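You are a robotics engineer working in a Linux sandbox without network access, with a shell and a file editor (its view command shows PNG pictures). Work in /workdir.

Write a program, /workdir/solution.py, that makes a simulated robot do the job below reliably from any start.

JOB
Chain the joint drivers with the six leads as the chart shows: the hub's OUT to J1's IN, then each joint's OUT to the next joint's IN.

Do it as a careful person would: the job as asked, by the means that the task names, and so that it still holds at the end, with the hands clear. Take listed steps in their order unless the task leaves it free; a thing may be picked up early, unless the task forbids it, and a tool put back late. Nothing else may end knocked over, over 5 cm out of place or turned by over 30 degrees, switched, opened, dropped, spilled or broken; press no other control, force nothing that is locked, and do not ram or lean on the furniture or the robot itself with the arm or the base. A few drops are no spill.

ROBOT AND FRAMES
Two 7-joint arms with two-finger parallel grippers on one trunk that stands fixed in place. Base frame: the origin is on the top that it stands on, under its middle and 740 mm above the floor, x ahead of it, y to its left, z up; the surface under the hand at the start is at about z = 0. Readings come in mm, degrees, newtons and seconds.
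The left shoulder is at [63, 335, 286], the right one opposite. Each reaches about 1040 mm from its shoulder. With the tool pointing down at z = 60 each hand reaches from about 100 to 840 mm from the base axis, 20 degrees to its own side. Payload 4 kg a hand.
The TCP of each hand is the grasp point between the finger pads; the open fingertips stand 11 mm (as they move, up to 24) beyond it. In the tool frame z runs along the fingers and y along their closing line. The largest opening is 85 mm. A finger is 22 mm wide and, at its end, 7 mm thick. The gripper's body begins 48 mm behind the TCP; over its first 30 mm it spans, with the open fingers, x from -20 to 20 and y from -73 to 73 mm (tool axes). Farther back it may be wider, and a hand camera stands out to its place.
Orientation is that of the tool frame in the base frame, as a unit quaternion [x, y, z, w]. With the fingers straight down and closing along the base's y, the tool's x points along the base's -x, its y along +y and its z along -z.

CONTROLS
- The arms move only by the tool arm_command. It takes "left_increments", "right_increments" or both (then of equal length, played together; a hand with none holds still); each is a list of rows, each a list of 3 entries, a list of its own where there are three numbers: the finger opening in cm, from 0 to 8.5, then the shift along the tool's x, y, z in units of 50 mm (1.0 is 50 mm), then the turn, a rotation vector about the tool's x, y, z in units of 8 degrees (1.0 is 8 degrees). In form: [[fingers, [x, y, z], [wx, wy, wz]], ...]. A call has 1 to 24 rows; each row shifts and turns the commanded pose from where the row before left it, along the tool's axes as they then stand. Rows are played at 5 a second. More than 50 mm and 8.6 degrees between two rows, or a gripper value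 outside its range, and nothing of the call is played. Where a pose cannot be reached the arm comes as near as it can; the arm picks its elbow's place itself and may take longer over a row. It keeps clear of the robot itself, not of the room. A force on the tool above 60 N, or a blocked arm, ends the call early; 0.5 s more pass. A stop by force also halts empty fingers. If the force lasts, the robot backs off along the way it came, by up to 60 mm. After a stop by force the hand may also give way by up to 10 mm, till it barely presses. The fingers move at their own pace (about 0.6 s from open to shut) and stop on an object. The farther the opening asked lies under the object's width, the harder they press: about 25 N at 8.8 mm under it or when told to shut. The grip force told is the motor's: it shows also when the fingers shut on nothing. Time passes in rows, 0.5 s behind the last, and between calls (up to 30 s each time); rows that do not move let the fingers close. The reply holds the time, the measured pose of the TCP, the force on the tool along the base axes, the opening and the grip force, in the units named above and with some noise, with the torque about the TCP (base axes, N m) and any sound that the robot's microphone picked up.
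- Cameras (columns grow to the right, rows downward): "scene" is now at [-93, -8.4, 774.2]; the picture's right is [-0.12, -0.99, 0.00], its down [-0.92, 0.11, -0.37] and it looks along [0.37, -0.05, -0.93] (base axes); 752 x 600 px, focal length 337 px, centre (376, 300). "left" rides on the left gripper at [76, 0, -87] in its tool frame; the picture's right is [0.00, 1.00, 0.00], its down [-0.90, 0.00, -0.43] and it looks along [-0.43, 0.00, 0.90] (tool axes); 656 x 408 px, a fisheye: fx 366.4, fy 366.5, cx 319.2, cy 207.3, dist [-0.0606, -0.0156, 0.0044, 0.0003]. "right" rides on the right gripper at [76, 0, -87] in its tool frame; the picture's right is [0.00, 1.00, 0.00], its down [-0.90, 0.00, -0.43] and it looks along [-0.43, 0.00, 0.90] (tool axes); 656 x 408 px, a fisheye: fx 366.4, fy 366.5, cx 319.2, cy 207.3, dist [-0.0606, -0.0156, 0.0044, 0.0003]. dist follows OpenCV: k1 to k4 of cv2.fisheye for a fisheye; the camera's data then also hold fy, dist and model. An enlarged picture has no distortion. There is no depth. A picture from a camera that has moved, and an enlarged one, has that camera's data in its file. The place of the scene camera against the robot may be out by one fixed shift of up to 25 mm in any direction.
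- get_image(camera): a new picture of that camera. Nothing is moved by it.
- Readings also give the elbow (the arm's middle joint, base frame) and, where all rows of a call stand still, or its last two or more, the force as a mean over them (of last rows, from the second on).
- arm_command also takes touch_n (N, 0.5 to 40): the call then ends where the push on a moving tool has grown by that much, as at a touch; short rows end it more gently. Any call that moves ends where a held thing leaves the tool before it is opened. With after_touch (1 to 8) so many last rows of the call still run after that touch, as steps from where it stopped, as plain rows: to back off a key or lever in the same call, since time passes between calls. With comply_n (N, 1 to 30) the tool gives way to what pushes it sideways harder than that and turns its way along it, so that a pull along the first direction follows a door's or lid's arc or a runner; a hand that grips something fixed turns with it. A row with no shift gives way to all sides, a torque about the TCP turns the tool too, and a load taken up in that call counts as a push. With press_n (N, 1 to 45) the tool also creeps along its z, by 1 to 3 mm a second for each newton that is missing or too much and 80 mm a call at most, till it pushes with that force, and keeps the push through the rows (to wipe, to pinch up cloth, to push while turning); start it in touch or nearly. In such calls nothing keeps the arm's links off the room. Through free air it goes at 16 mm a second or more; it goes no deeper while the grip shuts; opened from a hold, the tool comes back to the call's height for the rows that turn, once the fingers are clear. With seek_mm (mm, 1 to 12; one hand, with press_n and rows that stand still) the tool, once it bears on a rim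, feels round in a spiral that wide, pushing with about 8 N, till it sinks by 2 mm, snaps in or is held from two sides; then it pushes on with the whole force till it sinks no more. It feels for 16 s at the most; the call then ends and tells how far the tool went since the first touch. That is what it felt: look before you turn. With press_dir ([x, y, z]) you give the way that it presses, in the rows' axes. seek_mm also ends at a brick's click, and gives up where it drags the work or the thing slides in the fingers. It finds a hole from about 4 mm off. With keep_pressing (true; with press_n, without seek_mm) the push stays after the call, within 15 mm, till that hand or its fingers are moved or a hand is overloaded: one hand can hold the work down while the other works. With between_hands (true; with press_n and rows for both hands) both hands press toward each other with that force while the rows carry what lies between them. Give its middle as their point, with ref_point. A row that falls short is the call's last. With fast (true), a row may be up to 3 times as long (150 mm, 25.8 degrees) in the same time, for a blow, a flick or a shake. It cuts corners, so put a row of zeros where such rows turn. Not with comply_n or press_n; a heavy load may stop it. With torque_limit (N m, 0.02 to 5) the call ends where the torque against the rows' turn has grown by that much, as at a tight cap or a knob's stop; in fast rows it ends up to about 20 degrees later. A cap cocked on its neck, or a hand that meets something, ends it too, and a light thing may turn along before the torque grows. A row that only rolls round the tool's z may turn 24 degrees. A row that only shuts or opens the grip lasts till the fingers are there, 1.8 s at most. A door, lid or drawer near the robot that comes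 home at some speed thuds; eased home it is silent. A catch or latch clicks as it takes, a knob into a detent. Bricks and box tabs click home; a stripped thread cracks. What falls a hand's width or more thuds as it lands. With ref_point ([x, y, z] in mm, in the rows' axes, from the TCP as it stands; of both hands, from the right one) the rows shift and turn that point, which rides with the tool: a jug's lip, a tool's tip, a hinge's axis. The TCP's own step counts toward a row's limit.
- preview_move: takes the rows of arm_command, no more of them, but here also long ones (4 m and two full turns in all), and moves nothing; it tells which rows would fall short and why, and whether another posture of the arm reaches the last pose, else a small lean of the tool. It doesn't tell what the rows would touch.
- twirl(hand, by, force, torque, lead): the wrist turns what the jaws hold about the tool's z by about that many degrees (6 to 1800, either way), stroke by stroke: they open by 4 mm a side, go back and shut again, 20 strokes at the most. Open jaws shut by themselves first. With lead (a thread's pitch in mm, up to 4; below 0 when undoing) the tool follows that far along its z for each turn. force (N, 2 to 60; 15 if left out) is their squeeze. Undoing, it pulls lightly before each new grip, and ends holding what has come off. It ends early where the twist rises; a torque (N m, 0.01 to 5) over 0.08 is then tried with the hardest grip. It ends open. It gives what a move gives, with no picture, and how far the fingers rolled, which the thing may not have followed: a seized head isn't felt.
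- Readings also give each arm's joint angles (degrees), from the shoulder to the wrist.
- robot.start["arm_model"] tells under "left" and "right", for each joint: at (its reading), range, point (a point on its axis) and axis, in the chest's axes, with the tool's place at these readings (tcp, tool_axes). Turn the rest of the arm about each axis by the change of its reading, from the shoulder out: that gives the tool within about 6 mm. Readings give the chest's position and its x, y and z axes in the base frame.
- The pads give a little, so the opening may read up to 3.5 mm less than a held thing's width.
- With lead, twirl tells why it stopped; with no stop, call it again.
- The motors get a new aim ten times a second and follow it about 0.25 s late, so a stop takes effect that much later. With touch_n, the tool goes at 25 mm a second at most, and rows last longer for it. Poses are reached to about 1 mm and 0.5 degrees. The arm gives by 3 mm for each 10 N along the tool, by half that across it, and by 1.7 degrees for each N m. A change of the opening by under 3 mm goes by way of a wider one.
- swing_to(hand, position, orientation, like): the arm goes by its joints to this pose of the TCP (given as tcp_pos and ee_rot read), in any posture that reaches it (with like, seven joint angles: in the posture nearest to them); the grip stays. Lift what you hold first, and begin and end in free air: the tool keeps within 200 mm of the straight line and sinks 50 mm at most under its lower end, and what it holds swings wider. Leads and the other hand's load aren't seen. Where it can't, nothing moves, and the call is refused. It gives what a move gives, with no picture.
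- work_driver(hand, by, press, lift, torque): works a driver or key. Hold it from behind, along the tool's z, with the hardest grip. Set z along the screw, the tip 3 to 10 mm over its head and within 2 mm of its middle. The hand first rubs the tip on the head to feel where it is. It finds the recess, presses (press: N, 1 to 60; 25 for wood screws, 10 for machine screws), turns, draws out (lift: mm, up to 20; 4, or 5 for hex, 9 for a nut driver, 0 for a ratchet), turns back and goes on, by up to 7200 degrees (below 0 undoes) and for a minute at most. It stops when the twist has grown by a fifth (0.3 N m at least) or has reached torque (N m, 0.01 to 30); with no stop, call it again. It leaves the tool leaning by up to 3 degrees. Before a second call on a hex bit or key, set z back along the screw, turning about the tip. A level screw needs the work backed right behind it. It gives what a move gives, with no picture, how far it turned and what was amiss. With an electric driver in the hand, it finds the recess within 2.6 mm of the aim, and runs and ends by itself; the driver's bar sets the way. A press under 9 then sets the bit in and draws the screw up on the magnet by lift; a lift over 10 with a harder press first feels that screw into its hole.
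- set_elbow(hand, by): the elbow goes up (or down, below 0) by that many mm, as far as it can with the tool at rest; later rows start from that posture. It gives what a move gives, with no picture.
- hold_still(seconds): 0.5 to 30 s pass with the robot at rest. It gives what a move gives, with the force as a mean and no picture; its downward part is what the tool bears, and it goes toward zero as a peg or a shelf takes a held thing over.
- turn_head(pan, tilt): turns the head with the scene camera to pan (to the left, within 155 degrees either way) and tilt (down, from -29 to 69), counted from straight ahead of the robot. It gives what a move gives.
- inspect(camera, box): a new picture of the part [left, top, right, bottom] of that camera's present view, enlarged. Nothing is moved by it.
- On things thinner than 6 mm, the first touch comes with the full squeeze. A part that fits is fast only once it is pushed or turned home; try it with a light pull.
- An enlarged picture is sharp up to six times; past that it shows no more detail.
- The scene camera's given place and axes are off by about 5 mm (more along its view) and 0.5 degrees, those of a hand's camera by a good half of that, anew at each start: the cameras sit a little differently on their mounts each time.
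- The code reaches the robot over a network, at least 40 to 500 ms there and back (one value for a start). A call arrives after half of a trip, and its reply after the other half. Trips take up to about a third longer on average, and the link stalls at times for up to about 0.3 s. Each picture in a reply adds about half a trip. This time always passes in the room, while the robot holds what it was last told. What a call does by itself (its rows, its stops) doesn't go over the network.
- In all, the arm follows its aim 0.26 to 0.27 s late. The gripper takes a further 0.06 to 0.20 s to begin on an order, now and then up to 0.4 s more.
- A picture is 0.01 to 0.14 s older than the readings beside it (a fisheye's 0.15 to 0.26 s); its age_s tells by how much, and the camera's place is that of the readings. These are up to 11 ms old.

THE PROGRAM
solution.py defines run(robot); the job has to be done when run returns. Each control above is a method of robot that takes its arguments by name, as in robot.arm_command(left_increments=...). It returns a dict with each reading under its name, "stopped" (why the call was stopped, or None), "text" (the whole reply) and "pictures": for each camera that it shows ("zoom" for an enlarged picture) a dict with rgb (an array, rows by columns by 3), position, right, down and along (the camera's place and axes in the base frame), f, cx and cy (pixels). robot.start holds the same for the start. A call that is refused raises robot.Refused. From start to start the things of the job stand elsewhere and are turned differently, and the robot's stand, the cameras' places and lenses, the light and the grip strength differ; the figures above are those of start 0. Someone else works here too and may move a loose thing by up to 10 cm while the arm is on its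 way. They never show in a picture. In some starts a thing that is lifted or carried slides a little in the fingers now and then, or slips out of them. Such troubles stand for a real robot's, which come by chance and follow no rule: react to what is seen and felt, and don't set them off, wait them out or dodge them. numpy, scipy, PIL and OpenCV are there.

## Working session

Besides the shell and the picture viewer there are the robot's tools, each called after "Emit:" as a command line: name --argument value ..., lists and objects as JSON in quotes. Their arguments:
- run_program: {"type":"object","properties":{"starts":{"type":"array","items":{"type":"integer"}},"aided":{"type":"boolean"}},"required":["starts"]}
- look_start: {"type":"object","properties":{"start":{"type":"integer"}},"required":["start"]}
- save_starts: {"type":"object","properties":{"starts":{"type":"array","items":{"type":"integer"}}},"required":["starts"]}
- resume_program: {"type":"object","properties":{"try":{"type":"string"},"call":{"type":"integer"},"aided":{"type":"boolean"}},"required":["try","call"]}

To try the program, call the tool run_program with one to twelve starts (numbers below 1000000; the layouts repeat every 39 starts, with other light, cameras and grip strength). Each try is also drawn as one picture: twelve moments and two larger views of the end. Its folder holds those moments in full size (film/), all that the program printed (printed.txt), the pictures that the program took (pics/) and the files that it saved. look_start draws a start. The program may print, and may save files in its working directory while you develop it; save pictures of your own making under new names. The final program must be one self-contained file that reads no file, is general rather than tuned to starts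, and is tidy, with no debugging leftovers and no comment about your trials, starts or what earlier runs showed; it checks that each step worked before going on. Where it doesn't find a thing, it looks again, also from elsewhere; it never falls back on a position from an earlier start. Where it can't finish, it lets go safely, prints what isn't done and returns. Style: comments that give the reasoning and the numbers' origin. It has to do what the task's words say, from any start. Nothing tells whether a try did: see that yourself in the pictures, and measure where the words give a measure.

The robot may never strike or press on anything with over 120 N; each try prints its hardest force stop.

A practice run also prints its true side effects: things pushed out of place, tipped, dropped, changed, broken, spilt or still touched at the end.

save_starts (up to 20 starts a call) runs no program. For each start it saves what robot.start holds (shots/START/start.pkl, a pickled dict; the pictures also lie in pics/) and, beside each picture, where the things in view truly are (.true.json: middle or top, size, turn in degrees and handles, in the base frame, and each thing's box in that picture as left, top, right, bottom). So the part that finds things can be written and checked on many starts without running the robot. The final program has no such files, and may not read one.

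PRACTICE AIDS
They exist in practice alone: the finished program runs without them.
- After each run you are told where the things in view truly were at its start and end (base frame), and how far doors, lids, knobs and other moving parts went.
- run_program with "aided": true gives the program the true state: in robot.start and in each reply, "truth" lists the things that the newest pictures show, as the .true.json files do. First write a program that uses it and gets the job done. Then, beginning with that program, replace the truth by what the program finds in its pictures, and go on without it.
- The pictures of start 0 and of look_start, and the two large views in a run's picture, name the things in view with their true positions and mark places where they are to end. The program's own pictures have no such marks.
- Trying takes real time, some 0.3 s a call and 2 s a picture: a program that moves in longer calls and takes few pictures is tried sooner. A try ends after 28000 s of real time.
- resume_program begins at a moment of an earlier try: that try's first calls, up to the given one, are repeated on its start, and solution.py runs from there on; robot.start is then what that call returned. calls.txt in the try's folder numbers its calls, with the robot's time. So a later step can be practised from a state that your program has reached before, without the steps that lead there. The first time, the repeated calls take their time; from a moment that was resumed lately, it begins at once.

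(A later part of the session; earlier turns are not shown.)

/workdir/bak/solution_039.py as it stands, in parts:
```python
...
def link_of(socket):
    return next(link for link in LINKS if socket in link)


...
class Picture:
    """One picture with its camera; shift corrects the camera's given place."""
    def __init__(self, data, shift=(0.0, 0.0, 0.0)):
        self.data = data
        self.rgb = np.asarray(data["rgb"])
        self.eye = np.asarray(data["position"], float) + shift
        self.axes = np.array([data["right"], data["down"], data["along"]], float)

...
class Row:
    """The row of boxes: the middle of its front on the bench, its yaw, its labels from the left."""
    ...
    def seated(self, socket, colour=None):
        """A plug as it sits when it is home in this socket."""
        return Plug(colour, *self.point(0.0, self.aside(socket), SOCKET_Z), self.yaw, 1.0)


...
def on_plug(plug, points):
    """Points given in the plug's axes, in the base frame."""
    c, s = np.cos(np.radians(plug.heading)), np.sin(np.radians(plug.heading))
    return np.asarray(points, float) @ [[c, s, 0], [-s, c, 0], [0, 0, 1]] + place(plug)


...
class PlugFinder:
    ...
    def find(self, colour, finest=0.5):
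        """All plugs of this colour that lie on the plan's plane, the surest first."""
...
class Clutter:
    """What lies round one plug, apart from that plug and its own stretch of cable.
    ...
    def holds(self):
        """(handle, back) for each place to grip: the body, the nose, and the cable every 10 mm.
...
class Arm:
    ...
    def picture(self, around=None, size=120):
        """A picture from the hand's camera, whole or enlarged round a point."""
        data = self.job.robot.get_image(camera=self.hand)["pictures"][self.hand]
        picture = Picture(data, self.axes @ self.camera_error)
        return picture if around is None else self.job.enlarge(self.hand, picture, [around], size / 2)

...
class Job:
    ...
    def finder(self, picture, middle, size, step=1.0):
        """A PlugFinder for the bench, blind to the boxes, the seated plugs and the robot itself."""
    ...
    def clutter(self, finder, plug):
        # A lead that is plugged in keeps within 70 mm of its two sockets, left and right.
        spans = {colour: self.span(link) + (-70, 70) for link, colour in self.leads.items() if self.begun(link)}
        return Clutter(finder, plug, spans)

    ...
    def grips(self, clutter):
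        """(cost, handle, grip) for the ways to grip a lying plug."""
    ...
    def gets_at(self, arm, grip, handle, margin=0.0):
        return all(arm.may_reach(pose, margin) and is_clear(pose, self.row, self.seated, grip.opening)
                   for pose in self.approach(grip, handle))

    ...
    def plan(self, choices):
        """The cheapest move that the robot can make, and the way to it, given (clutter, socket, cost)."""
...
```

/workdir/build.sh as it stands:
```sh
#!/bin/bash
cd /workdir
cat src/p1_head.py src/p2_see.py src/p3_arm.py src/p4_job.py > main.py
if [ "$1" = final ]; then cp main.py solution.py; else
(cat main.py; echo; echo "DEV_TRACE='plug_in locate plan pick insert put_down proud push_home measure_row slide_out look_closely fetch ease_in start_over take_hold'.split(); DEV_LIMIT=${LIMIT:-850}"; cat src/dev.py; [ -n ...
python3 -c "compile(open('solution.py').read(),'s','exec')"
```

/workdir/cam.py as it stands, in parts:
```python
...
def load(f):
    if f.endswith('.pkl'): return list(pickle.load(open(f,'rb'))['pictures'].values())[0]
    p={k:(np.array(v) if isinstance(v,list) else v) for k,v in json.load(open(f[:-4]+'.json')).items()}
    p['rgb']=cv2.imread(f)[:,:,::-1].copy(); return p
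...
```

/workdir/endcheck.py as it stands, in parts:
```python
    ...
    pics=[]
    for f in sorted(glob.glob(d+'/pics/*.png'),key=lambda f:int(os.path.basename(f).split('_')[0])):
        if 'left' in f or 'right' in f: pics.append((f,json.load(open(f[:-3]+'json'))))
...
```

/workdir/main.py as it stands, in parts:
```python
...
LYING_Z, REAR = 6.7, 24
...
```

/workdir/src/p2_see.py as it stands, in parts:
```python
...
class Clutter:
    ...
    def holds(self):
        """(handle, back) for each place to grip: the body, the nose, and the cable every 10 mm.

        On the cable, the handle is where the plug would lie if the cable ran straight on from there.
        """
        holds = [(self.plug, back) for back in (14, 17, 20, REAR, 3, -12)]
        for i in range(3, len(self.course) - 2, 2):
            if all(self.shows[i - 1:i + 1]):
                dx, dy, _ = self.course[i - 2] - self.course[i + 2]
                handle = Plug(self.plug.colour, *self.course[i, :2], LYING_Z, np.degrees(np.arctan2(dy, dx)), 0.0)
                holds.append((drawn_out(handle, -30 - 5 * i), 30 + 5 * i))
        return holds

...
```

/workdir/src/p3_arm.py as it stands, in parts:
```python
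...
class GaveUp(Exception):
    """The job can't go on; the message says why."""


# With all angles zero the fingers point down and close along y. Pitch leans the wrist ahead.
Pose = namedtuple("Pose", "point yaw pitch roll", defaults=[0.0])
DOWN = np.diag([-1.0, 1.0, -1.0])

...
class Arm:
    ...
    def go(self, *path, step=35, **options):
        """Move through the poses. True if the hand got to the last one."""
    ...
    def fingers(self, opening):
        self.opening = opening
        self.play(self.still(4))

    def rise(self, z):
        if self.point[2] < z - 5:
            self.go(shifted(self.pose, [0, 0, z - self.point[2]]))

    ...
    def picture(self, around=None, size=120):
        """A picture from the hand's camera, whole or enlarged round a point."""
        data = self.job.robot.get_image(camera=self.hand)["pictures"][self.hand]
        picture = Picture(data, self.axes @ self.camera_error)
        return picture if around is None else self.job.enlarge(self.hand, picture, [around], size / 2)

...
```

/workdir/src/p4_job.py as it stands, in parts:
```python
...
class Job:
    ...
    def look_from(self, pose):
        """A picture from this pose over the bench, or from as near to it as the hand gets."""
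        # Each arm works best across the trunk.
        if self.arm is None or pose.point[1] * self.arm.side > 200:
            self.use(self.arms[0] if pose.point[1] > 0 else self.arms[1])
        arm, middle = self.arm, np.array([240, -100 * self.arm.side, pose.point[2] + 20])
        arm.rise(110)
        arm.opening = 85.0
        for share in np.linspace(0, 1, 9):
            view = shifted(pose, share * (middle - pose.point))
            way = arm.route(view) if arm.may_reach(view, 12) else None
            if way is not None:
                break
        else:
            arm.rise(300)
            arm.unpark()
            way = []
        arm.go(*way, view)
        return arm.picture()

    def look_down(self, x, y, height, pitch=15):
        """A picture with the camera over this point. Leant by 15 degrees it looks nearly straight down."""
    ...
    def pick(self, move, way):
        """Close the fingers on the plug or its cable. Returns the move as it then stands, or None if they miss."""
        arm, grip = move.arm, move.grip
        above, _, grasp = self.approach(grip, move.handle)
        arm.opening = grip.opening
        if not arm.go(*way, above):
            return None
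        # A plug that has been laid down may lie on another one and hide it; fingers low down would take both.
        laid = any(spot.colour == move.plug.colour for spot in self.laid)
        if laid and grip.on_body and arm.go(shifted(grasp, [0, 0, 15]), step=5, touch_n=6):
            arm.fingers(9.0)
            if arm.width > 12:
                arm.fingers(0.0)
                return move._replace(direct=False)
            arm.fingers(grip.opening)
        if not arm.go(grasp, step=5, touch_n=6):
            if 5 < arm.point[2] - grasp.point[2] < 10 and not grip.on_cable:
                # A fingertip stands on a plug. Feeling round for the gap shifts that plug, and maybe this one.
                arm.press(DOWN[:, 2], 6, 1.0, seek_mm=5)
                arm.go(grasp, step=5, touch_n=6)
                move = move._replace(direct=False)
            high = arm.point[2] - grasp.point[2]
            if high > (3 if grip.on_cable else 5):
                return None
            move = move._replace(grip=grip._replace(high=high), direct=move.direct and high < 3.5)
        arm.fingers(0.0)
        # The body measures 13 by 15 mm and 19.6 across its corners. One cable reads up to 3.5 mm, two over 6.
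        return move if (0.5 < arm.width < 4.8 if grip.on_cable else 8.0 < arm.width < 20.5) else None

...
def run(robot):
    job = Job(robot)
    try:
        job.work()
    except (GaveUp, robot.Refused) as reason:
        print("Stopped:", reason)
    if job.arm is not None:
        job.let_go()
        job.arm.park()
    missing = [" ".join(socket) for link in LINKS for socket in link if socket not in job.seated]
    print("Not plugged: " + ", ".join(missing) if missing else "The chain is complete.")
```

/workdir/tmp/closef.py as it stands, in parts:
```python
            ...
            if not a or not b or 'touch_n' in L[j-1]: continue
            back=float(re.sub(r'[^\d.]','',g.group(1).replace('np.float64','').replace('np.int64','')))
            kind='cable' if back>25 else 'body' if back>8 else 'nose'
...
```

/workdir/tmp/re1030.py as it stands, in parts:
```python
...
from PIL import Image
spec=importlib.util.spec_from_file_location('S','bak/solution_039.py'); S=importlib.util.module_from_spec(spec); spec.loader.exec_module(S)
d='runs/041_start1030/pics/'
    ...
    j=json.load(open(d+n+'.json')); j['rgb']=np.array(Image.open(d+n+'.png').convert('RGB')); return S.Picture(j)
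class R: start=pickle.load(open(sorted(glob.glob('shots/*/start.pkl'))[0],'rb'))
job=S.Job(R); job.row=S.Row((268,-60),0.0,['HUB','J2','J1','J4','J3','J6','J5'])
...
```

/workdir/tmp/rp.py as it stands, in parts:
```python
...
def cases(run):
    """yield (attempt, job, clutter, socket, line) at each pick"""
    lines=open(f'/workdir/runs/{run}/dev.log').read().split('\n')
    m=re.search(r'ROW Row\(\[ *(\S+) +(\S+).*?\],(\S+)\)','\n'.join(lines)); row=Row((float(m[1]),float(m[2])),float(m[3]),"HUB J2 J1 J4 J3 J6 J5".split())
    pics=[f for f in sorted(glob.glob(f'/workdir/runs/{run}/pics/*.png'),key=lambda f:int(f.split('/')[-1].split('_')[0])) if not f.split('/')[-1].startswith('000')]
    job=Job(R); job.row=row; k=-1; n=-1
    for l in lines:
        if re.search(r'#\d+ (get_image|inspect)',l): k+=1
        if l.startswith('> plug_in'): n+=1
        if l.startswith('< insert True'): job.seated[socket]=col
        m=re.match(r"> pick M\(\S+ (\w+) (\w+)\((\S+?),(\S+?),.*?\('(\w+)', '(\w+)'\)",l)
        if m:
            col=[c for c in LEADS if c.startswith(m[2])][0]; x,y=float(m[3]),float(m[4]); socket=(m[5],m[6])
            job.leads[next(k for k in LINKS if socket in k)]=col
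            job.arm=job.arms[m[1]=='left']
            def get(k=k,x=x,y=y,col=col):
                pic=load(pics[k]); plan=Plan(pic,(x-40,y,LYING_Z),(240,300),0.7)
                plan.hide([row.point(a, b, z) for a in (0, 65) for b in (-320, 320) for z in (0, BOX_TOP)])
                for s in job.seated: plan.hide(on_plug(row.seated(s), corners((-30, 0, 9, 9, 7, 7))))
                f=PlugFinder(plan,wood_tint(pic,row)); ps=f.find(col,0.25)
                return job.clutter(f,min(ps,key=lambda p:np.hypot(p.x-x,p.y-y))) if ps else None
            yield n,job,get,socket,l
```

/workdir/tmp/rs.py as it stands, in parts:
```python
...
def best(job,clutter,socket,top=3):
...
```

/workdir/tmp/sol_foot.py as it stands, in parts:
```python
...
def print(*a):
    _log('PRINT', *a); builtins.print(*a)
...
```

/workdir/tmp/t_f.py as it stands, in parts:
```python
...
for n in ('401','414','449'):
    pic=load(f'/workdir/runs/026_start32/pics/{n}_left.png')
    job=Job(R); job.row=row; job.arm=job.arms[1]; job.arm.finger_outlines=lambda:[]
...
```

```bash
cd /workdir && python3 - <<'E'
import glob,re,collections
c=collections.Counter()
for f in sorted(glob.glob('runs/0*_start*/dev.log')):
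    L=open(f).read().split('\n')
    for i,l in enumerate(L):
        if l.startswith('> pick'):
            g=re.search(r'G\((-?\d+), (\S+), (\w+), (\w+)\)',l)
            if not g: continue
            b=int(g.group(1)); c[b if b<30 else 'cable']+=1
            if b==-12:
                j=i+1
                while j<len(L) and not L[j].startswith('< pick'): j+=1
                k=j
                while k<len(L) and not L[k].startswith('< plug_in'): k+=1
                nxt=[x for x in L[k:] if x.startswith('> pick')][:1]
                w=re.search(r' w (\S+)',L[j-1])
                s=int(f.split('start')[1].split('/')[0])
                print(f.split('/')[1],'L%d'%(s%39),l[9:88],'w',w and w.group(1),[x.split()[1] for x in L[j:k] if x.startswith('>')],'NEXT',re.sub(r'\[.*?\]|\(\d+\.\d,.*?\)','',nxt[0][9:95]) if nxt else '')
print(c)
E
```

```text
020_start0 L0 12.0 left red(183.8,-235.7,7,h-3.0,s0.88) ('J5', 'OUT') G(-12, 0, False, True)  w 13.2 ['put_down'] NEXT 4.0 left red ('J5', 'OUT') G(20, 0, True, True) True) [P(2
020_start18 L18 12.0 left red(145.2,-211.0,7,h67.5,s0.86) ('J6', 'IN') G(-12, 0, False, True) F w 15.2 ['put_down'] NEXT 0.0 left red ('J6', 'IN') G(14, 0, False, True) True)  
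020_start2 L2 16.0 left red(138.6,-211.6,7,h75.5,s0.85) ('J6', 'IN') G(-12, 10, False, False) w 8.4 ['put_down'] NEXT 0.0 left red ('J6', 'IN') G(14, 0, False, True) True)  
020_start21 L21 15.5 left blu(119.0,-134.6,7,h-57.0,s0.87) ('J1', 'OUT') G(-12, 22, False, True w 11.6 ['put_down'] NEXT 3.0 left blu ('J1', 'OUT') G(14, 0, True, True) True)  
020_start27 L27 13.0 right whi(187.0,-52.3,7,h-50.2,s0.83) ('J1', 'IN') G(-12, 10, False, True) w 11.8 ['put_down'] NEXT 1.5 right whi ('J1', 'IN') G(14, 0, False, False) True) 
020_start31 L31 13.0 left gre(140.9,-232.4,7,h3.0,s0.92) ('J4', 'IN') G(-12, 10, False, True) F w 11.8 ['put_down'] NEXT 0.0 left gre ('J4', 'IN') G(14, 0, False, True) True)  
020_start4 L4 12.0 left red(103.0,-152.9,7,h-26.0,s0.91) ('J5', 'OUT') G(-12, 0, False, True) w 11.7 ['put_down'] NEXT 10.0 left red ('J5', 'OUT') G(14, -20, False, True) False)
020_start5 L5 24.0 left red(208.2,-254.6,7,h78.5,s0.58) ('J6', 'IN') G(-12, 0, False, True) F w 13.4 ['put_down'] NEXT 0.0 left red ('J6', 'IN') G(14, 0, False, True) True)  
020_start9 L9 17.0 right blu(176.1,8.1,7,h-23.0,s0.86) ('J1', 'OUT') G(-12, -10, True, True)  w 14.8 ['put_down'] NEXT 14.5 right blu ('J1', 'OUT') G(-12, -10, False, False) Fals
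020_start9 L9 14.5 right blu(168.0,42.0,7,h-26.8,s0.86) ('J1', 'OUT') G(-12, -10, False, Fals w 14.8 ['put_down'] NEXT 1.5 right blu ('J1', 'OUT') G(14, 0, False, False) True)  
025_start17 L17 12.0 right red(186.3,162.6,7,h-30.2,s0.84) ('J5', 'OUT') G(-12, 0, False, True) w 11.4 ['put_down'] NEXT 3.2 right red ('J5', 'OUT') G(24, 15, False, True) True) 
026_start23 L23 14.2 left pur(129.9,-270.4,7,h-14.0,s0.96) ('J5', 'IN') G(-12, 22, False, True) w 11.6 ['put_down'] NEXT 1.5 left pur ('J5', 'IN') G(17, 10, False, True) True)  
026_start23 L23 13.2 left pur(154.8,-145.0,7,h58.5,s0.82) ('J4', 'OUT') G(-12, 10, False, True) w 11.7 ['put_down'] NEXT 0.0 left pur ('J4', 'OUT') G(14, 0, False, True) True)  
026_start30 L30 14.6 left red(141.3,-205.7,7,h76.2,s0.86) ('J6', 'IN') G(-12, 10, False, False) w 8.2 ['put_down'] NEXT 0.0 left red ('J6', 'IN') G(14, 0, False, True) True)  
026_start74 L35 12.0 right red(134.2,162.7,7,h-11.2,s0.89) ('J5', 'OUT') G(-12, 0, False, True) w 11.7 ['fetch'] NEXT 2.0 left red ('J6', 'IN') G(17, 10, False, True) True)  
027_start113 L35 12.0 right red(130.3,163.4,7,h-12.0,s0.82) ('J5', 'OUT') G(-12, 0, False, True) w 14.8 ['put_down'] NEXT 8.1 right red ('J5', 'OUT') G(14, 0, False, True) False)  
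027_start113 L35 14.5 left red(139.0,-237.8,7,h0.8,s0.92) ('J5', 'OUT') G(-12, 15, False, True)  w 15.0 ['put_down'] NEXT 9.5 left red ('J5', 'OUT') G(14, 0, True, False) True)  
027_start26 L26 12.0 right red(104.6,205.5,7,h-14.0,s0.89) ('J5', 'OUT') G(-12, 0, False, True) w 11.8 ['put_down'] NEXT 3.9 right red ('J5', 'OUT') G(24, 22, False, True) True)  
027_start29 L29 16.0 right pur(163.5,-306.4,7,h-69.0,s0.80) ('J5', 'IN') G(-12, 40, False, True w 0.1 [] NEXT 16.2 left pur ('J5', 'IN') G(45, -10, False, True) False)
027_start29 L29 14.6 left red(142.8,-220.6,7,h63.0,s0.83) ('J6', 'IN') G(-12, 10, False, False) w 14.6 ['put_down'] NEXT 0.0 left red ('J6', 'IN') G(14, 0, False, True) True)  
027_start48 L9 26.1 right blu(178.9,34.6,7,h-26.8,s0.81) ('J1', 'OUT') G(-12, -20, False, Fals w 14.9 ['put_down'] NEXT 47.7 right blu ('J1', 'OUT') G(14, 0, False, False) True) 
027_start48 L9 17.6 right blu(90.9,184.8,7,h-3.0,s0.90) ('J1', 'OUT') G(-12, 10, False, False) w 0.0 [] NEXT 7.4 right blu ('J1', 'OUT') G(20, 10, False, False) True) [
027_start48 L9 14.3 right red(96.2,139.2,7,h3.0,s0.87) ('J5', 'OUT') G(-12, 0, False, False) F w 11.4 ['put_down'] NEXT 19.2 right red ('J5', 'OUT') G(125, 10, False, True) False)
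027_start52 L13 12.0 right red(131.5,215.9,7,h-18.5,s0.87) ('J5', 'OUT') G(-12, 0, False, True) w 14.5 ['put_down'] NEXT 19.0 right red ('J5', 'OUT') G(-12, 10, False, True) False
027_start52 L13 19.0 right red(132.1,216.9,7,h-18.5,s0.87) ('J5', 'OUT') G(-12, 10, False, True w 14.9 ['put_down'] NEXT 3.9 right red ('J5', 'OUT') G(24, 22, False, True) True)  
027_start99 L21 12.0 left yel(107.8,-142.9,7,h-66.8,s0.72) ('J2', 'OUT') G(-12, 0, False, True) w 11.4 ['put_down'] NEXT 12.0 left yel ('J2', 'OUT') G(-12, 0, False, True) False) 
027_start99 L21 12.0 left yel(141.3,-78.4,7,h0.0,s0.84) ('J2', 'OUT') G(-12, 0, False, True) Fa w 15.1 ['put_down'] NEXT 12.0 left yel ('J2', 'OUT') G(-12, 0, False, True) False) [
027_start99 L21 12.0 left yel(161.5,-108.6,7,h0.0,s0.83) ('J2', 'OUT') G(-12, 0, False, True) F w 11.6 ['put_down'] NEXT 12.0 left yel ('J2', 'OUT') G(-12, 0, False, True) False) [
027_start99 L21 12.0 left yel(101.1,-111.1,7,h0.0,s0.84) ('J2', 'OUT') G(-12, 0, False, True) F w 11.5 ['put_down'] NEXT 15.0 left yel ('J2', 'OUT') G(3, 10, False, False) False) 
027_start99 L21 13.5 left yel(182.0,-93.2,7,h1.5,s0.83) ('J2', 'OUT') G(-12, 0, False, False) F w 11.6 ['put_down'] NEXT 12.0 left yel ('J2', 'OUT') G(-12, 0, False, True) False) 
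027_start99 L21 12.0 left yel(121.6,-95.3,7,h0.0,s0.85) ('J2', 'OUT') G(-12, 0, False, True) Fa w 14.8 ['put_down'] NEXT 15.0 left yel ('J2', 'OUT') G(3, 10, False, False) False) [
027_start99 L21 12.0 left yel(181.0,-127.0,7,h1.5,s0.83) ('J2', 'OUT') G(-12, 0, False, True) F w 11.6 ['put_down'] NEXT 19.0 left yel ('J2', 'OUT') G(-12, -10, False, True) False) 
027_start99 L21 19.0 left yel(141.8,-78.3,7,h0.0,s0.87) ('J2', 'OUT') G(-12, -10, False, True)  w 14.7 ['put_down'] NEXT 12.0 left yel ('J2', 'OUT') G(-12, 0, False, True) False) [
027_start99 L21 12.0 left yel(141.4,-125.8,7,h0.0,s0.84) ('J2', 'OUT') G(-12, 0, False, True) F w 11.6 ['put_down'] NEXT 12.0 left yel ('J2', 'OUT') G(-12, 0, False, True) False) 
027_start99 L21 12.0 left yel(81.4,-110.8,7,h0.0,s0.87) ('J2', 'OUT') G(-12, 0, False, True) Fa w 11.5 ['put_down'] NEXT 15.1 left yel ('J2', 'OUT') G(3, 10, False, False) False) 
028_start113 L35 12.0 right red(130.4,162.6,7,h-11.8,s0.82) ('J5', 'OUT') G(-12, 0, False, True) w 14.7 ['put_down'] NEXT 8.9 right red ('J5', 'OUT') G(17, 0, False, True) False)  
028_start48 L9 18.0 right blu(164.1,39.4,7,h-33.2,s0.83) ('J1', 'OUT') G(-12, -10, False, Fals w 11.6 ['put_down'] NEXT 0.0 right blu ('J1', 'OUT') G(14, 0, False, True) True)  
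028_start65 L26 12.0 right red(104.0,205.1,7,h-14.8,s0.90) ('J5', 'OUT') G(-12, 0, False, True) w 11.7 ['put_down'] NEXT 3.9 right red ('J5', 'OUT') G(24, 22, False, True) True)  
028_start91 L13 12.0 right red(132.7,214.7,7,h-18.5,s0.89) ('J5', 'OUT') G(-12, 0, False, True) w 11.6 ['put_down'] NEXT 5.4 right red ('J5', 'OUT') G(24, 22, False, False) True) 
028_start99 L21 109.7 left whi(87.8,-5.8,7,h-62.2,s0.83) ('J1', 'IN') G(-12, 30, False, False)  w 22.5 [] NEXT 40.2 right whi ('J1', 'IN') G(125, -10, False, True) False) 
028_start99 L21 12.0 left blu(153.3,-87.7,7,h-63.0,s0.88) ('J1', 'OUT') G(-12, 0, False, True)  w 14.7 ['put_down'] NEXT 10.6 left blu ('J1', 'OUT') G(14, 0, True, False) True) [
029_start138 L21 13.5 right pur(139.6,-72.3,7,h45.2,s0.91) ('J5', 'IN') G(-12, 0, False, False)  w 14.8 ['put_down'] NEXT 15.3 right pur ('J5', 'IN') G(14, 22, False, False) False) 
029_start39 L0 13.0 left red(144.4,-207.0,7,h74.0,s0.86) ('J6', 'IN') G(-12, 10, False, True)  w 8.1 ['put_down'] NEXT 0.0 left red ('J6', 'IN') G(14, 0, False, True) True)  
029_start42 L3 12.0 left pur(184.9,-294.9,7,h-60.8,s0.87) ('J5', 'IN') G(-12, 0, False, True)  w 11.6 ['put_down'] NEXT 0.0 left pur ('J5', 'IN') G(14, 0, False, True) True)  
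029_start44 L5 16.4 left red(141.1,-214.8,7,h76.2,s0.85) ('J6', 'IN') G(-12, 10, False, False) w 7.8 [] NEXT 18.2 left red ('J6', 'IN') G(45, 10, True, True) False) [P
029_start70 L31 14.5 left gre(174.2,-99.4,7,h-83.0,s0.74) ('J3', 'OUT') G(-12, 0, False, False) w 8.0 [] NEXT 17.6 left gre ('J3', 'OUT') G(3, 22, False, False) False)
029_start91 L13 12.0 right red(132.3,215.6,7,h-18.5,s0.90) ('J5', 'OUT') G(-12, 0, False, True) w 11.7 ['put_down'] NEXT 3.9 right red ('J5', 'OUT') G(24, 22, False, True) True)  
029_start99 L21 14.0 right pur(218.5,-460.6,7,h-77.8,s0.62) ('J5', 'IN') G(-12, 10, False, True w 11.7 ['put_down'] NEXT 33.7 right pur ('J5', 'IN') G(-12, 22, False, False)r18 F
029_start99 L21 33.7 right pur(209.7,-427.4,7,h-60.8,s0.84) ('J5', 'IN') G(-12, 22, False, Fals w 0.1 [] NEXT 40.5 right pur ('J5', 'IN') G(-12, 30, False, False)r18 F
029_start99 L21 40.5 right pur(209.7,-423.4,7,h-64.5,s0.83) ('J5', 'IN') G(-12, 30, False, Fals w 0.1 [] NEXT 15.8 left pur ('J4', 'OUT') G(75, 0, False, True) False) [
030_start104 L26 12.0 right red(102.9,206.2,7,h-14.0,s0.89) ('J5', 'OUT') G(-12, 0, False, True) w 11.4 ['put_down'] NEXT 3.9 right red ('J5', 'OUT') G(24, 22, False, True) True)  
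030_start138 L21 13.0 left yel(160.0,-192.5,7,h-57.8,s0.61) ('J3', 'IN') G(-12, -10, False, True w 7.7 [] NEXT 1.5 left yel ('J2', 'OUT') G(14, 0, False, False) True) [
030_start138 L21 13.5 left yel(122.9,-182.4,7,h-83.0,s0.88) ('J2', 'OUT') G(-12, 0, False, True) w 8.1 ['fetch'] NEXT 13.4 left yel ('J2', 'OUT') G(-12, -10, False, True) Fals
030_start138 L21 13.4 left yel(129.9,-190.3,7,h-78.5,s0.86) ('J2', 'OUT') G(-12, -10, False, Tru w 8.0 [] NEXT 17.2 left yel ('J2', 'OUT') G(24, 10, False, False) True)
030_start138 L21 49.2 left red(82.8,-262.1,7,h117.8,s0.86) ('J6', 'IN') G(-12, 22, True, True) F w 11.6 ['slide_out'] NEXT 45.5 left red ('J6', 'IN') G(-12, 15, False, True) False)
030_start138 L21 45.5 left red(126.8,-255.7,7,h104.5,s0.91) ('J6', 'IN') G(-12, 15, False, True) w 0.0 [] NEXT 49.2 left red ('J6', 'IN') G(-12, 22, True, True) False) 
030_start138 L21 49.2 left red(112.8,-268.5,7,h108.2,s0.89) ('J6', 'IN') G(-12, 22, True, True)  w 14.7 ['slide_out'] NEXT 21.2 left red ('J6', 'IN') G(95, 15, True, True) False) 
030_start152 L35 12.0 right red(134.2,163.4,7,h-12.0,s0.85) ('J5', 'OUT') G(-12, 0, False, True) w 11.4 ['put_down'] NEXT 8.1 right red ('J5', 'OUT') G(14, 0, False, True) False)  
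030_start177 L21 14.0 right pur(221.2,-462.2,7,h-75.5,s0.72) ('J5', 'IN') G(-12, 10, False, True w 11.6 ['put_down'] NEXT 16.8 left pur ('J5', 'IN') G(65, 0, False, False) False) [
030_start177 L21 17.5 left red(103.3,-235.2,7,h51.0,s0.87) ('J5', 'OUT') G(-12, 0, True, False)  w 11.8 ['put_down'] NEXT 11.0 left red ('J5', 'OUT') G(14, 30, False, True) False) 
030_start177 L21 16.0 left red(152.1,-300.6,7,h23.0,s0.72) ('J5', 'OUT') G(-12, 10, True, True)  w 14.9 ['put_down'] NEXT 10.2 left red ('J5', 'OUT') G(14, 22, False, True) False) 
030_start216 L21 14.2 left blu(99.0,-69.1,7,h-129.8,s0.89) ('J1', 'OUT') G(-12, 22, False, True) w 8.0 [] NEXT 16.0 left blu ('J1', 'OUT') G(14, 40, True, True) False) [
030_start216 L21 14.5 left blu(105.9,-64.0,7,h-103.8,s0.81) ('J1', 'OUT') G(-12, 10, False, Fals w 7.9 [] NEXT 23.7 left blu ('J1', 'OUT') G(20, 30, False, True) False)
030_start216 L21 13.0 left blu(159.7,-130.9,7,h-48.2,s0.81) ('J1', 'OUT') G(-12, -10, False, Tru w 12.2 ['put_down'] NEXT 3.0 left blu ('J1', 'OUT') G(14, 0, True, True) True)  
030_start216 L21 16.4 left blu(155.5,-81.6,7,h1.5,s0.85) ('J1', 'OUT') G(-12, -20, False, True)  w 13.5 ['slide_out'] NEXT 10.3 left blu ('J1', 'OUT') G(14, 22, False, True) False) 
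030_start60 L21 25.5 right pur(196.6,-460.5,7,h-164.0,s0.75) ('J4', 'OUT') G(-12, -10, False, F w 0.0 [] NEXT 33.5 right pur ('J4', 'OUT') G(3, -10, False, False)r-10
030_start60 L21 26.5 right pur(226.1,-458.4,7,h-12.0,s0.60) ('J4', 'OUT') G(-12, 0, False, Fals w 0.0 [] NEXT 3.0 left pur ('J4', 'OUT') G(14, 0, True, True) True) [P(24
033_start255 L21 25.5 left blu(180.6,-140.4,7,h-43.0,s0.84) ('J1', 'OUT') G(-12, -20, False, Fal w 15.3 ['put_down'] NEXT 14.9 left blu ('J1', 'OUT') G(14, -10, False, False) True
033_start255 L21 14.0 left yel(119.7,-117.9,7,h20.0,s0.85) ('J2', 'OUT') G(-12, -10, False, True w 14.5 ['put_down'] NEXT 1.5 left yel ('J3', 'IN') G(17, 10, False, True) True)  
033_start294 L21 31.7 left yel(133.6,-53.1,7,h-18.5,s0.55) ('J3', 'IN') G(-12, 10, False, False) w 14.8 ['put_down'] NEXT 0.0 left yel ('J3', 'IN') G(14, 0, False, True) True)  
033_start294 L21 48.5 right pur(170.5,-397.1,7,h-61.5,s0.51) ('J4', 'OUT') G(-12, 40, False, Fal w 0.0 [] NEXT 15.8 left pur ('J4', 'OUT') G(45, 0, False, False) False) [
033_start333 L21 48.5 left red(95.2,-253.7,7,h109.0,s0.91) ('J6', 'IN') G(-12, 15, True, True) F w 11.9 ['slide_out'] NEXT 36.4 left red ('J6', 'IN') G(-12, 22, True, False) False) 
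033_start333 L21 36.4 left red(86.3,-256.0,7,h123.0,s0.79) ('J6', 'IN') G(-12, 22, True, False)  w 11.8 ['put_down'] NEXT 35.1 left red ('J6', 'IN') G(-12, 22, True, False) False) 
033_start333 L21 35.1 left red(83.3,-258.8,7,h123.0,s0.79) ('J6', 'IN') G(-12, 22, True, False)  w 12.0 ['put_down'] NEXT 15.2 left red ('J6', 'IN') G(45, 10, False, True) False) [
033_start399 L9 13.0 right blu(171.1,35.3,7,h-29.8,s0.85) ('J1', 'OUT') G(-12, -10, False, True w 11.4 ['put_down'] NEXT 13.0 right blu ('J1', 'OUT') G(-12, -10, False, True) False)
033_start399 L9 13.0 right blu(151.9,139.4,7,h6.8,s0.88) ('J1', 'OUT') G(-12, -10, False, True) w 14.8 ['put_down'] NEXT 5.1 right blu ('J1', 'OUT') G(14, 0, False, False) True) 
033_start400 L10 13.0 left red(121.8,-233.6,7,h14.0,s0.63) ('J5', 'OUT') G(-12, 10, False, True) w 13.2 ['put_down'] NEXT 16.9 left red ('J5', 'OUT') G(55, 22, False, True) False) [
033_start400 L10 14.4 left red(121.7,-210.7,7,h6.0,s0.86) ('J5', 'OUT') G(-12, 10, False, True)  w 13.1 ['put_down'] NEXT 18.4 left red ('J5', 'OUT') G(75, 0, False, True) False) 
033_start400 L10 28.7 right red(-72.0,-350.6,7,h-161.5,s0.89) ('J6', 'IN') G(-12, 22, True, Fals w 0.1 [] NEXT 42.5 right red(-62.2,-358.8,7,h-154.0,s0.53) ('J6', 'IN') G(3, 30, True, False)r10 Fal
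033_start403 L13 12.0 right red(131.9,215.2,7,h-18.5,s0.89) ('J5', 'OUT') G(-12, 0, False, True) w 11.6 ['put_down'] NEXT 5.2 right red ('J5', 'OUT') G(24, 22, False, True) True) 
033_start411 L21 25.0 left yel(185.0,-173.0,7,h115.5,s0.83) ('J3', 'IN') G(-12, 15, False, False w 8.1 ['put_down'] NEXT 1.5 left yel ('J3', 'IN') G(17, 10, False, True) True)  
033_start416 L26 12.2 right red(103.1,206.0,7,h-14.8,s0.90) ('J5', 'OUT') G(-12, 0, False, True) w 14.9 ['put_down'] NEXT 3.9 right red ('J5', 'OUT') G(24, 22, False, True) True)  
033_start417 L27 12.6 right whi(186.8,-50.9,7,h-49.0,s0.77) ('J1', 'IN') G(-12, 0, False, True)  w 11.5 ['put_down'] NEXT 1.5 right whi ('J1', 'IN') G(14, 0, False, False) True) 
033_start425 L35 12.0 right red(131.3,162.9,7,h-11.2,s0.84) ('J5', 'OUT') G(-12, 0, False, True) w 14.7 ['put_down'] NEXT 10.5 right red ('J5', 'OUT') G(14, 10, False, False) False)
036_start372 L21 16.0 right red(180.2,177.3,7,h3.0,s0.87) ('J5', 'OUT') G(-12, 0, False, True) F w 15.0 ['fetch'] NEXT 9.0 right red ('J5', 'OUT') G(14, 10, False, True) False)  
038_start255 L21 66.5 right red(115.5,-286.7,7,h115.5,s0.83) ('J6', 'IN') G(-12, 30, False, Fals w 0.1 [] NEXT 
038_start411 L21 13.0 right red(128.0,62.7,7,h43.0,s0.78) ('J5', 'OUT') G(-12, 10, False, True)  w 11.5 ['fetch'] NEXT 8.0 right red ('J6', 'IN') G(14, 0, False, True) False)  
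038_start450 L21 16.0 left red(147.7,-291.1,7,h53.2,s0.80) ('J6', 'IN') G(-12, 10, True, True) F w 11.8 ['put_down'] NEXT 3.9 left red ('J6', 'IN') G(24, 22, False, True) True)  
038_start60 L21 54.9 left red(85.1,-255.7,7,h121.5,s0.82) ('J6', 'IN') G(-12, 22, True, True) F w 3.3 [] NEXT 63.9 right red ('J6', 'IN') G(14, 30, False, False)r18 Fal
Counter({14: 1047, 'cable': 382, 17: 292, 24: 287, -12: 89, 20: 84, 3: 61})
```

```bash
cd /workdir && cat > tmp/alt.py <<'E'
import json, numpy as np, importlib.util, pickle, glob, re, os
from PIL import Image
from multiprocessing import Pool
spec=importlib.util.spec_from_file_location('S','bak/solution_039.py'); S=importlib.util.module_from_spec(spec); spec.loader.exec_module(S)
class R: start=pickle.load(open(sorted(glob.glob('shots/*/start.pkl'))[0],'rb'))
def geo(s):
    L=s%39
    return (218 if L in (4,8,9,10,13,21,26,35) else 268), (-110 if L in (21,27) else -10 if L in (4,8,9,12,13,14,22,26) else -60)
old=S.Clutter.holds
S.Clutter.holds=lambda s: old(s)+[(s.plug,-6)]
cases=[]
for f in sorted(glob.glob('runs/0*_start*/dev.log')):
    s=int(f.split('start')[1].split('/')[0])
    if s%39==21 or f<'runs/026': continue
    L=open(f).read().split('\n'); seated={}; cur=None; nimg=0
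    for l in L:
        if 'get_image' in l and "'scene'" not in l: nimg+=1
        m=re.match(r"> pick M\(\S+ (\w+) (\w+)\((\S+?),(\S+?),.*?\) \('(\w+)', '(\w+)'\) G\((-?\d+)",l)
        if m:
            col=[c for c in S.LEADS if c.startswith(m.group(2))][0]; cur=((m.group(5),m.group(6)),col)
            if m.group(7)=='-12': cases.append((os.path.dirname(f),s,nimg,dict(seated),cur,m.group(1),float(m.group(3)),float(m.group(4))))
        if l.startswith('< insert True'): seated[cur[0]]=cur[1]
def do(c):
    d,s,nimg,seated,(sock,col),hand,px,py=c
    fs=sorted([f for f in glob.glob(d+'/pics/*.png') if ('left' in f or 'right' in f) and '/000_' not in f],key=lambda f:int(os.path.basename(f).split('_')[0]))
    if len(fs)<nimg: return d+' no pic'
    j=json.load(open(fs[nimg-1][:-3]+'json')); j['rgb']=np.array(Image.open(fs[nimg-1]).convert('RGB')); P=S.Picture(j)
    job=S.Job(R); job.row=S.Row(geo(s),0.0,['HUB','J2','J1','J4','J3','J6','J5']); job.seated=seated
    for k,v in seated.items(): job.leads[S.link_of(k)]=v
    job.arm=job.arms[hand=='left']; job.arm.finger_outlines=lambda:[]
    x,y,_=P.eye; f=job.finder(P,(x-20,y),(240,300),0.7); pl=[p for p in f.find(col,0.25) if np.hypot(p.x-px,p.y-py)<15]
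    if not pl: return d+' no plug'
    cl=job.clutter(f,pl[0]); best={}
    for cst,h,g in sorted(job.grips(cl),key=lambda o:o[0]):
        k='cable' if g.on_cable else 'body' if g.on_body else g.back
        if k not in best and job.gets_at(job.arm,g,h): best[k]=round(cst,1)
    return '%s L%d %s %s'%(d[5:],s%39,col,[(k,best.get(k)) for k in (-12,-6,3,'body','cable')])
with Pool(8) as p:
    for r in p.map(do,cases): print(r.replace('np.float64',''))
E
timeout 400 python3 tmp/alt.py
python3 - <<'E'
# how well the fingers have reached their opening at pictures and above a grasp
import glob,re,numpy as np
a=[];b=[]
for f in sorted(glob.glob('/workdir/runs/0[23]*_start*/dev.log')):
    if f<'/workdir/runs/027': continue
    L=open(f).read().split('\n'); w=None; go=False
    for i,l in enumerate(L):
        m=re.search(r' w (\S+)',l)
        if l.startswith('< measure_row'): go=True
        if 'get_image' in l and go and w is not None and 'scene' not in l: a.append(w)
        if l.startswith('> pick'):
            g=re.search(r'G\((-?\d+), (\S+), (\w+), (\w+)\)',l); op=(11 if int(g.group(1))>25 else 22)+10*(g.group(4)=='True')
            j=i+1
            while j<len(L) and 'touch_n' not in L[j] and not L[j].startswith('<'): j+=1
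            mm=re.search(r' w (\S+)',L[j-1])
            if mm: b.append(float(mm.group(1))-op)
        if m: w=float(m.group(1))
print(len(a),np.percentile(a,[0,0.5,2,50,100])); print(len(b),np.percentile(b,[0,1,50,90,99,100]))
E
```

```text
runs/026_start23 no pic
runs/026_start23 no pic
runs/026_start30 no pic
runs/026_start74 no pic
runs/027_start113 no pic
runs/027_start113 no pic
runs/027_start26 no pic
runs/027_start29 no pic
runs/027_start29 no pic
runs/027_start48 no pic
runs/027_start48 no pic
runs/027_start48 no pic
runs/027_start52 no pic
runs/027_start52 no pic
runs/028_start113 no pic
runs/028_start48 no pic
runs/028_start65 no pic
runs/028_start91 no pic
runs/029_start39 no pic
runs/029_start42 no pic
runs/029_start44 no pic
runs/029_start70 no pic
runs/029_start91 no pic
runs/030_start104 no pic
runs/030_start152 no pic
runs/033_start399 no pic
runs/033_start399 no pic
runs/033_start400 no pic
runs/033_start400 no pic
runs/033_start400 no pic
runs/033_start403 no pic
runs/033_start416 no pic
runs/033_start417 no pic
runs/033_start425 no pic
4764 [84.3    84.4815 84.6    85.1    85.7   ]
1681 [-1.  -0.7  0.   0.5  0.8  1.4]
```

```bash
cd /workdir && ls runs/033_start399 runs/033_start399/pics 2>&1| head -20; df -h . | tail -1; cat > tmp/alt2.py <<'E'
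"""Every close-up of the final runs in which the nose-only hold was the cheapest: the costs of the other holds."""
import json, numpy as np, importlib.util, pickle, glob, re, os
from PIL import Image
from multiprocessing import Pool
spec=importlib.util.spec_from_file_location('S','bak/solution_039.py'); S=importlib.util.module_from_spec(spec); spec.loader.exec_module(S)
class R: start=pickle.load(open(sorted(glob.glob('shots/*/start.pkl'))[0],'rb'))
def geo(s):
    L=s%39
    return (218 if L in (4,8,9,10,13,21,26,35) else 268), (-110 if L in (21,27) else -10 if L in (4,8,9,12,13,14,22,26) else -60)
old=S.Clutter.holds
S.Clutter.holds=lambda s: old(s)+[(s.plug,-6)]
cases=[]
for d in sorted(glob.glob('runs/039_*')+glob.glob('runs/04[01]_*')):
    s=int(d.split('start')[1])
    if s%39 not in (9,13,26,35,27,16,0,5,23,29,30,31): continue
    for f in sorted(glob.glob(d+'/pics/*.json')):
        j=json.load(open(f)); n=int(os.path.basename(f).split('_')[0])
        if 'zoom' in f or 'scene' in f or (s==1030 and n>540): continue
        if 230<j['position'][2]<260 and j['along'][2]<-0.96: cases.append((f,s))
def do(c):
    f,s=c; j=json.load(open(f)); j['rgb']=np.array(Image.open(f[:-4]+'png').convert('RGB')); P=S.Picture(j)
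    job=S.Job(R); job.row=S.Row(geo(s),0.0,['HUB','J2','J1','J4','J3','J6','J5'])
    job.arm=job.arms['left' in f]; job.arm.finger_outlines=lambda:[]
    x,y,_=P.eye; fd=job.finder(P,(x-20,y),(240,300),0.7)
    order=['white','blue','yellow','green','purple','red']
    near=np.hypot(fd.plan.points[...,0]-x,fd.plan.points[...,1]-y)<18
    col=max(order,key=lambda c:fd.shares[c][near].sum())
    for l,c2 in list(zip(S.LINKS,order))[:order.index(col)]:
        job.leads[l]=c2
        for k in l: job.seated[k]=c2
    pl=[p for p in fd.find(col,0.5) if np.linalg.norm(S.on_plug(p,[-25,0,0])[:2]-(x,y))<25]
    if not pl: return
    cl=job.clutter(fd,pl[0]); best={}
    for cst,h,g in sorted(job.grips(cl),key=lambda o:o[0]):
        k='cable' if g.on_cable else 'body' if g.on_body else g.back
        if k not in best and job.gets_at(job.arm,g,h): best[k]=round(float(cst)+8*(k!='body'),1)
    if best and best.get(-12,999)<=min(best.values()): return '%s L%d %s %s'%(f[5:],s%39,col,[(k,best.get(k)) for k in (-12,-6,3,'body','cable')])
print(len(cases),os.cpu_count())
with Pool(4) as p:
    for r in p.imap(do,cases):
        if r: print(r,flush=True)
E
timeout 400 python3 tmp/alt2.py
```

```text
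ls: cannot access 'runs/033_start399/pics': No such file or directory
runs/033_start399:
calls.txt
dev.log
end.png
film.png
printed.txt
solution.py
/dev/vda        252G  4.1G   78G   6% /
173 2
039_start1001/pics/322_right.json L26 red [(-12, 12.0), (-6, 13.8), (3, 23.3), ('body', 32.0), ('cable', 16.8)]
039_start1010/pics/503_right.json L35 red [(-12, 12.0), (-6, 13.0), (3, 15.0), ('body', 27.0), ('cable', 15.8)]
041_start1027/pics/564_right.json L13 red [(-12, 12.0), (-6, 13.5), (3, 19.2), ('body', 33.0), ('cable', 19.2)]
041_start1030/pics/537_left.json L16 red [(-12, 13.5), (-6, 18.2), (3, 42.4), ('body', 33.0), ('cable', 18.2)]
```

```bash
cd /workdir && cat ed.py | head -20; cat > tmp/e10.py <<'E'
def sub(path,a,b):
    s=open(path).read(); assert s.count(a)==1,(path,a,s.count(a)); open(path,'w').write(s.replace(a,b))
sub('src/p2_see.py','''        """(handle, back) for each place to grip: the body, the nose, and the cable every 10 mm.

        On the cable, the handle is where the plug would lie if the cable ran straight on from there.
        """
        holds = [(self.plug, back) for back in (14, 17, 20, REAR, 3, -12)]
''','''        """(handle, back) for each place to grip: the body, its front end, and the cable every 10 mm.

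        On the cable, the handle is where the plug would lie if the cable ran straight on from there.
        """
        # Even the foremost hold has 5 mm of the body between the pads, so that they never squeeze the bare nose.
        holds = [(self.plug, back) for back in (14, 17, 20, REAR, 3, -6)]
''')
sub('src/p3_arm.py','''    """The job can't go on; the message says why."""
''','''    """The job can't go on; the message says why."""


class Jammed(Exception):
    """A gripper doesn't follow its orders, so no further attempt is safe."""
''')
sub('src/p3_arm.py','''    def rise(self, z):
''','''    def check_fingers(self):
        """In free air the fingers reach their opening to within 2 mm, if perhaps a moment late."""
        if abs(self.width - self.opening) > 2:
            self.fingers(self.opening)
        if abs(self.width - self.opening) > 10:
            raise Jammed(f"the {self.hand} gripper is jammed")

    def rise(self, z):
''')
sub('src/p4_job.py','''        arm.go(*way, view)
        return arm.picture()
''','''        arm.go(*way, view)
        arm.check_fingers()
        return arm.picture()
''')
sub('src/p4_job.py','''        if not arm.go(*way, above):
            return None
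''','''        if not arm.go(*way, above):
            return None
        arm.check_fingers()
''')
sub('src/p4_job.py','except (GaveUp, robot.Refused) as reason','except (GaveUp, Jammed, robot.Refused) as reason')
E
python3 tmp/e10.py && diff -r bak/src_033 src; grep -n "back < \|back <= \|back > " src/*.py; LIMIT=1500 ./build.sh
python3 endcheck.py tmp/end_e.png 041_start102{4,5,6,7,8,9} && python3 endcheck.py tmp/end_f.png 041_start103{1,2,3,4,5}
```

```text
A='src/p3_arm.py'; J='src/p4_job.py'; S='src/p2_see.py'; H='src/p1_head.py'; D='src/dev.py'
def sub(path, old, new):
    s=open(path).read()
    assert s.count(old)==1, (path, s.count(old), old[:60])
    open(path,'w').write(s.replace(old,new))
def method(path, name, new):
    """replace a whole method/function by name"""
    import re
    s=open(path).read()
    m=re.search(r'^( *)def '+name+r'\(.*?(?=^\s*\n(?:\1| {0,4})(?:def |class |@|# -)|\Z)', s, re.S|re.M)
    assert m, name
    open(path,'w').write(s[:m.start()]+new.strip('\n')+'\n'+s[m.end():])
diff -r bak/src_033/p2_see.py src/p2_see.py
418c418
<         """(handle, back) for each place to grip: the body, the nose, and the cable every 10 mm.
---
>         """(handle, back) for each place to grip: the body, its front end, and the cable every 10 mm.
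422c422,423
<         holds = [(self.plug, back) for back in (14, 17, 20, REAR, 3, -12)]
---
>         # Even the foremost hold has 5 mm of the body between the pads, so that they never squeeze the bare nose.
>         holds = [(self.plug, back) for back in (14, 17, 20, REAR, 3, -6)]
diff -r bak/src_033/p3_arm.py src/p3_arm.py
6a7,10
> class Jammed(Exception):
>     """A gripper doesn't follow its orders, so no further attempt is safe."""
> 
> 
165a170,176
> 
>     def check_fingers(self):
>         """In free air the fingers reach their opening to within 2 mm, if perhaps a moment late."""
>         if abs(self.width - self.opening) > 2:
>             self.fingers(self.opening)
>         if abs(self.width - self.opening) > 10:
>             raise Jammed(f"the {self.hand} gripper is jammed")
diff -r bak/src_033/p4_job.py src/p4_job.py
81a82
>         arm.check_fingers()
368a370
>         arm.check_fingers()
753c755
<     except (GaveUp, robot.Refused) as reason:
---
>     except (GaveUp, Jammed, robot.Refused) as reason:
src/p3_arm.py:273:        return 8 < self.back < 25
src/p3_arm.py:277:        return self.back > 25
src/p4_job.py:232:            base = 4 + back / 20 if back > REAR else 4 * (back < 8) + 12 * (plug.score < 0.6)
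src/p4_job.py:237:                rolls = (0, -10, 10, -18, 18) if back <= 20 and not wide else (0,)
src/p4_job.py:626:        if clutter.covers(move.plug, grip.back) > 15 or grip.back > 50:
```

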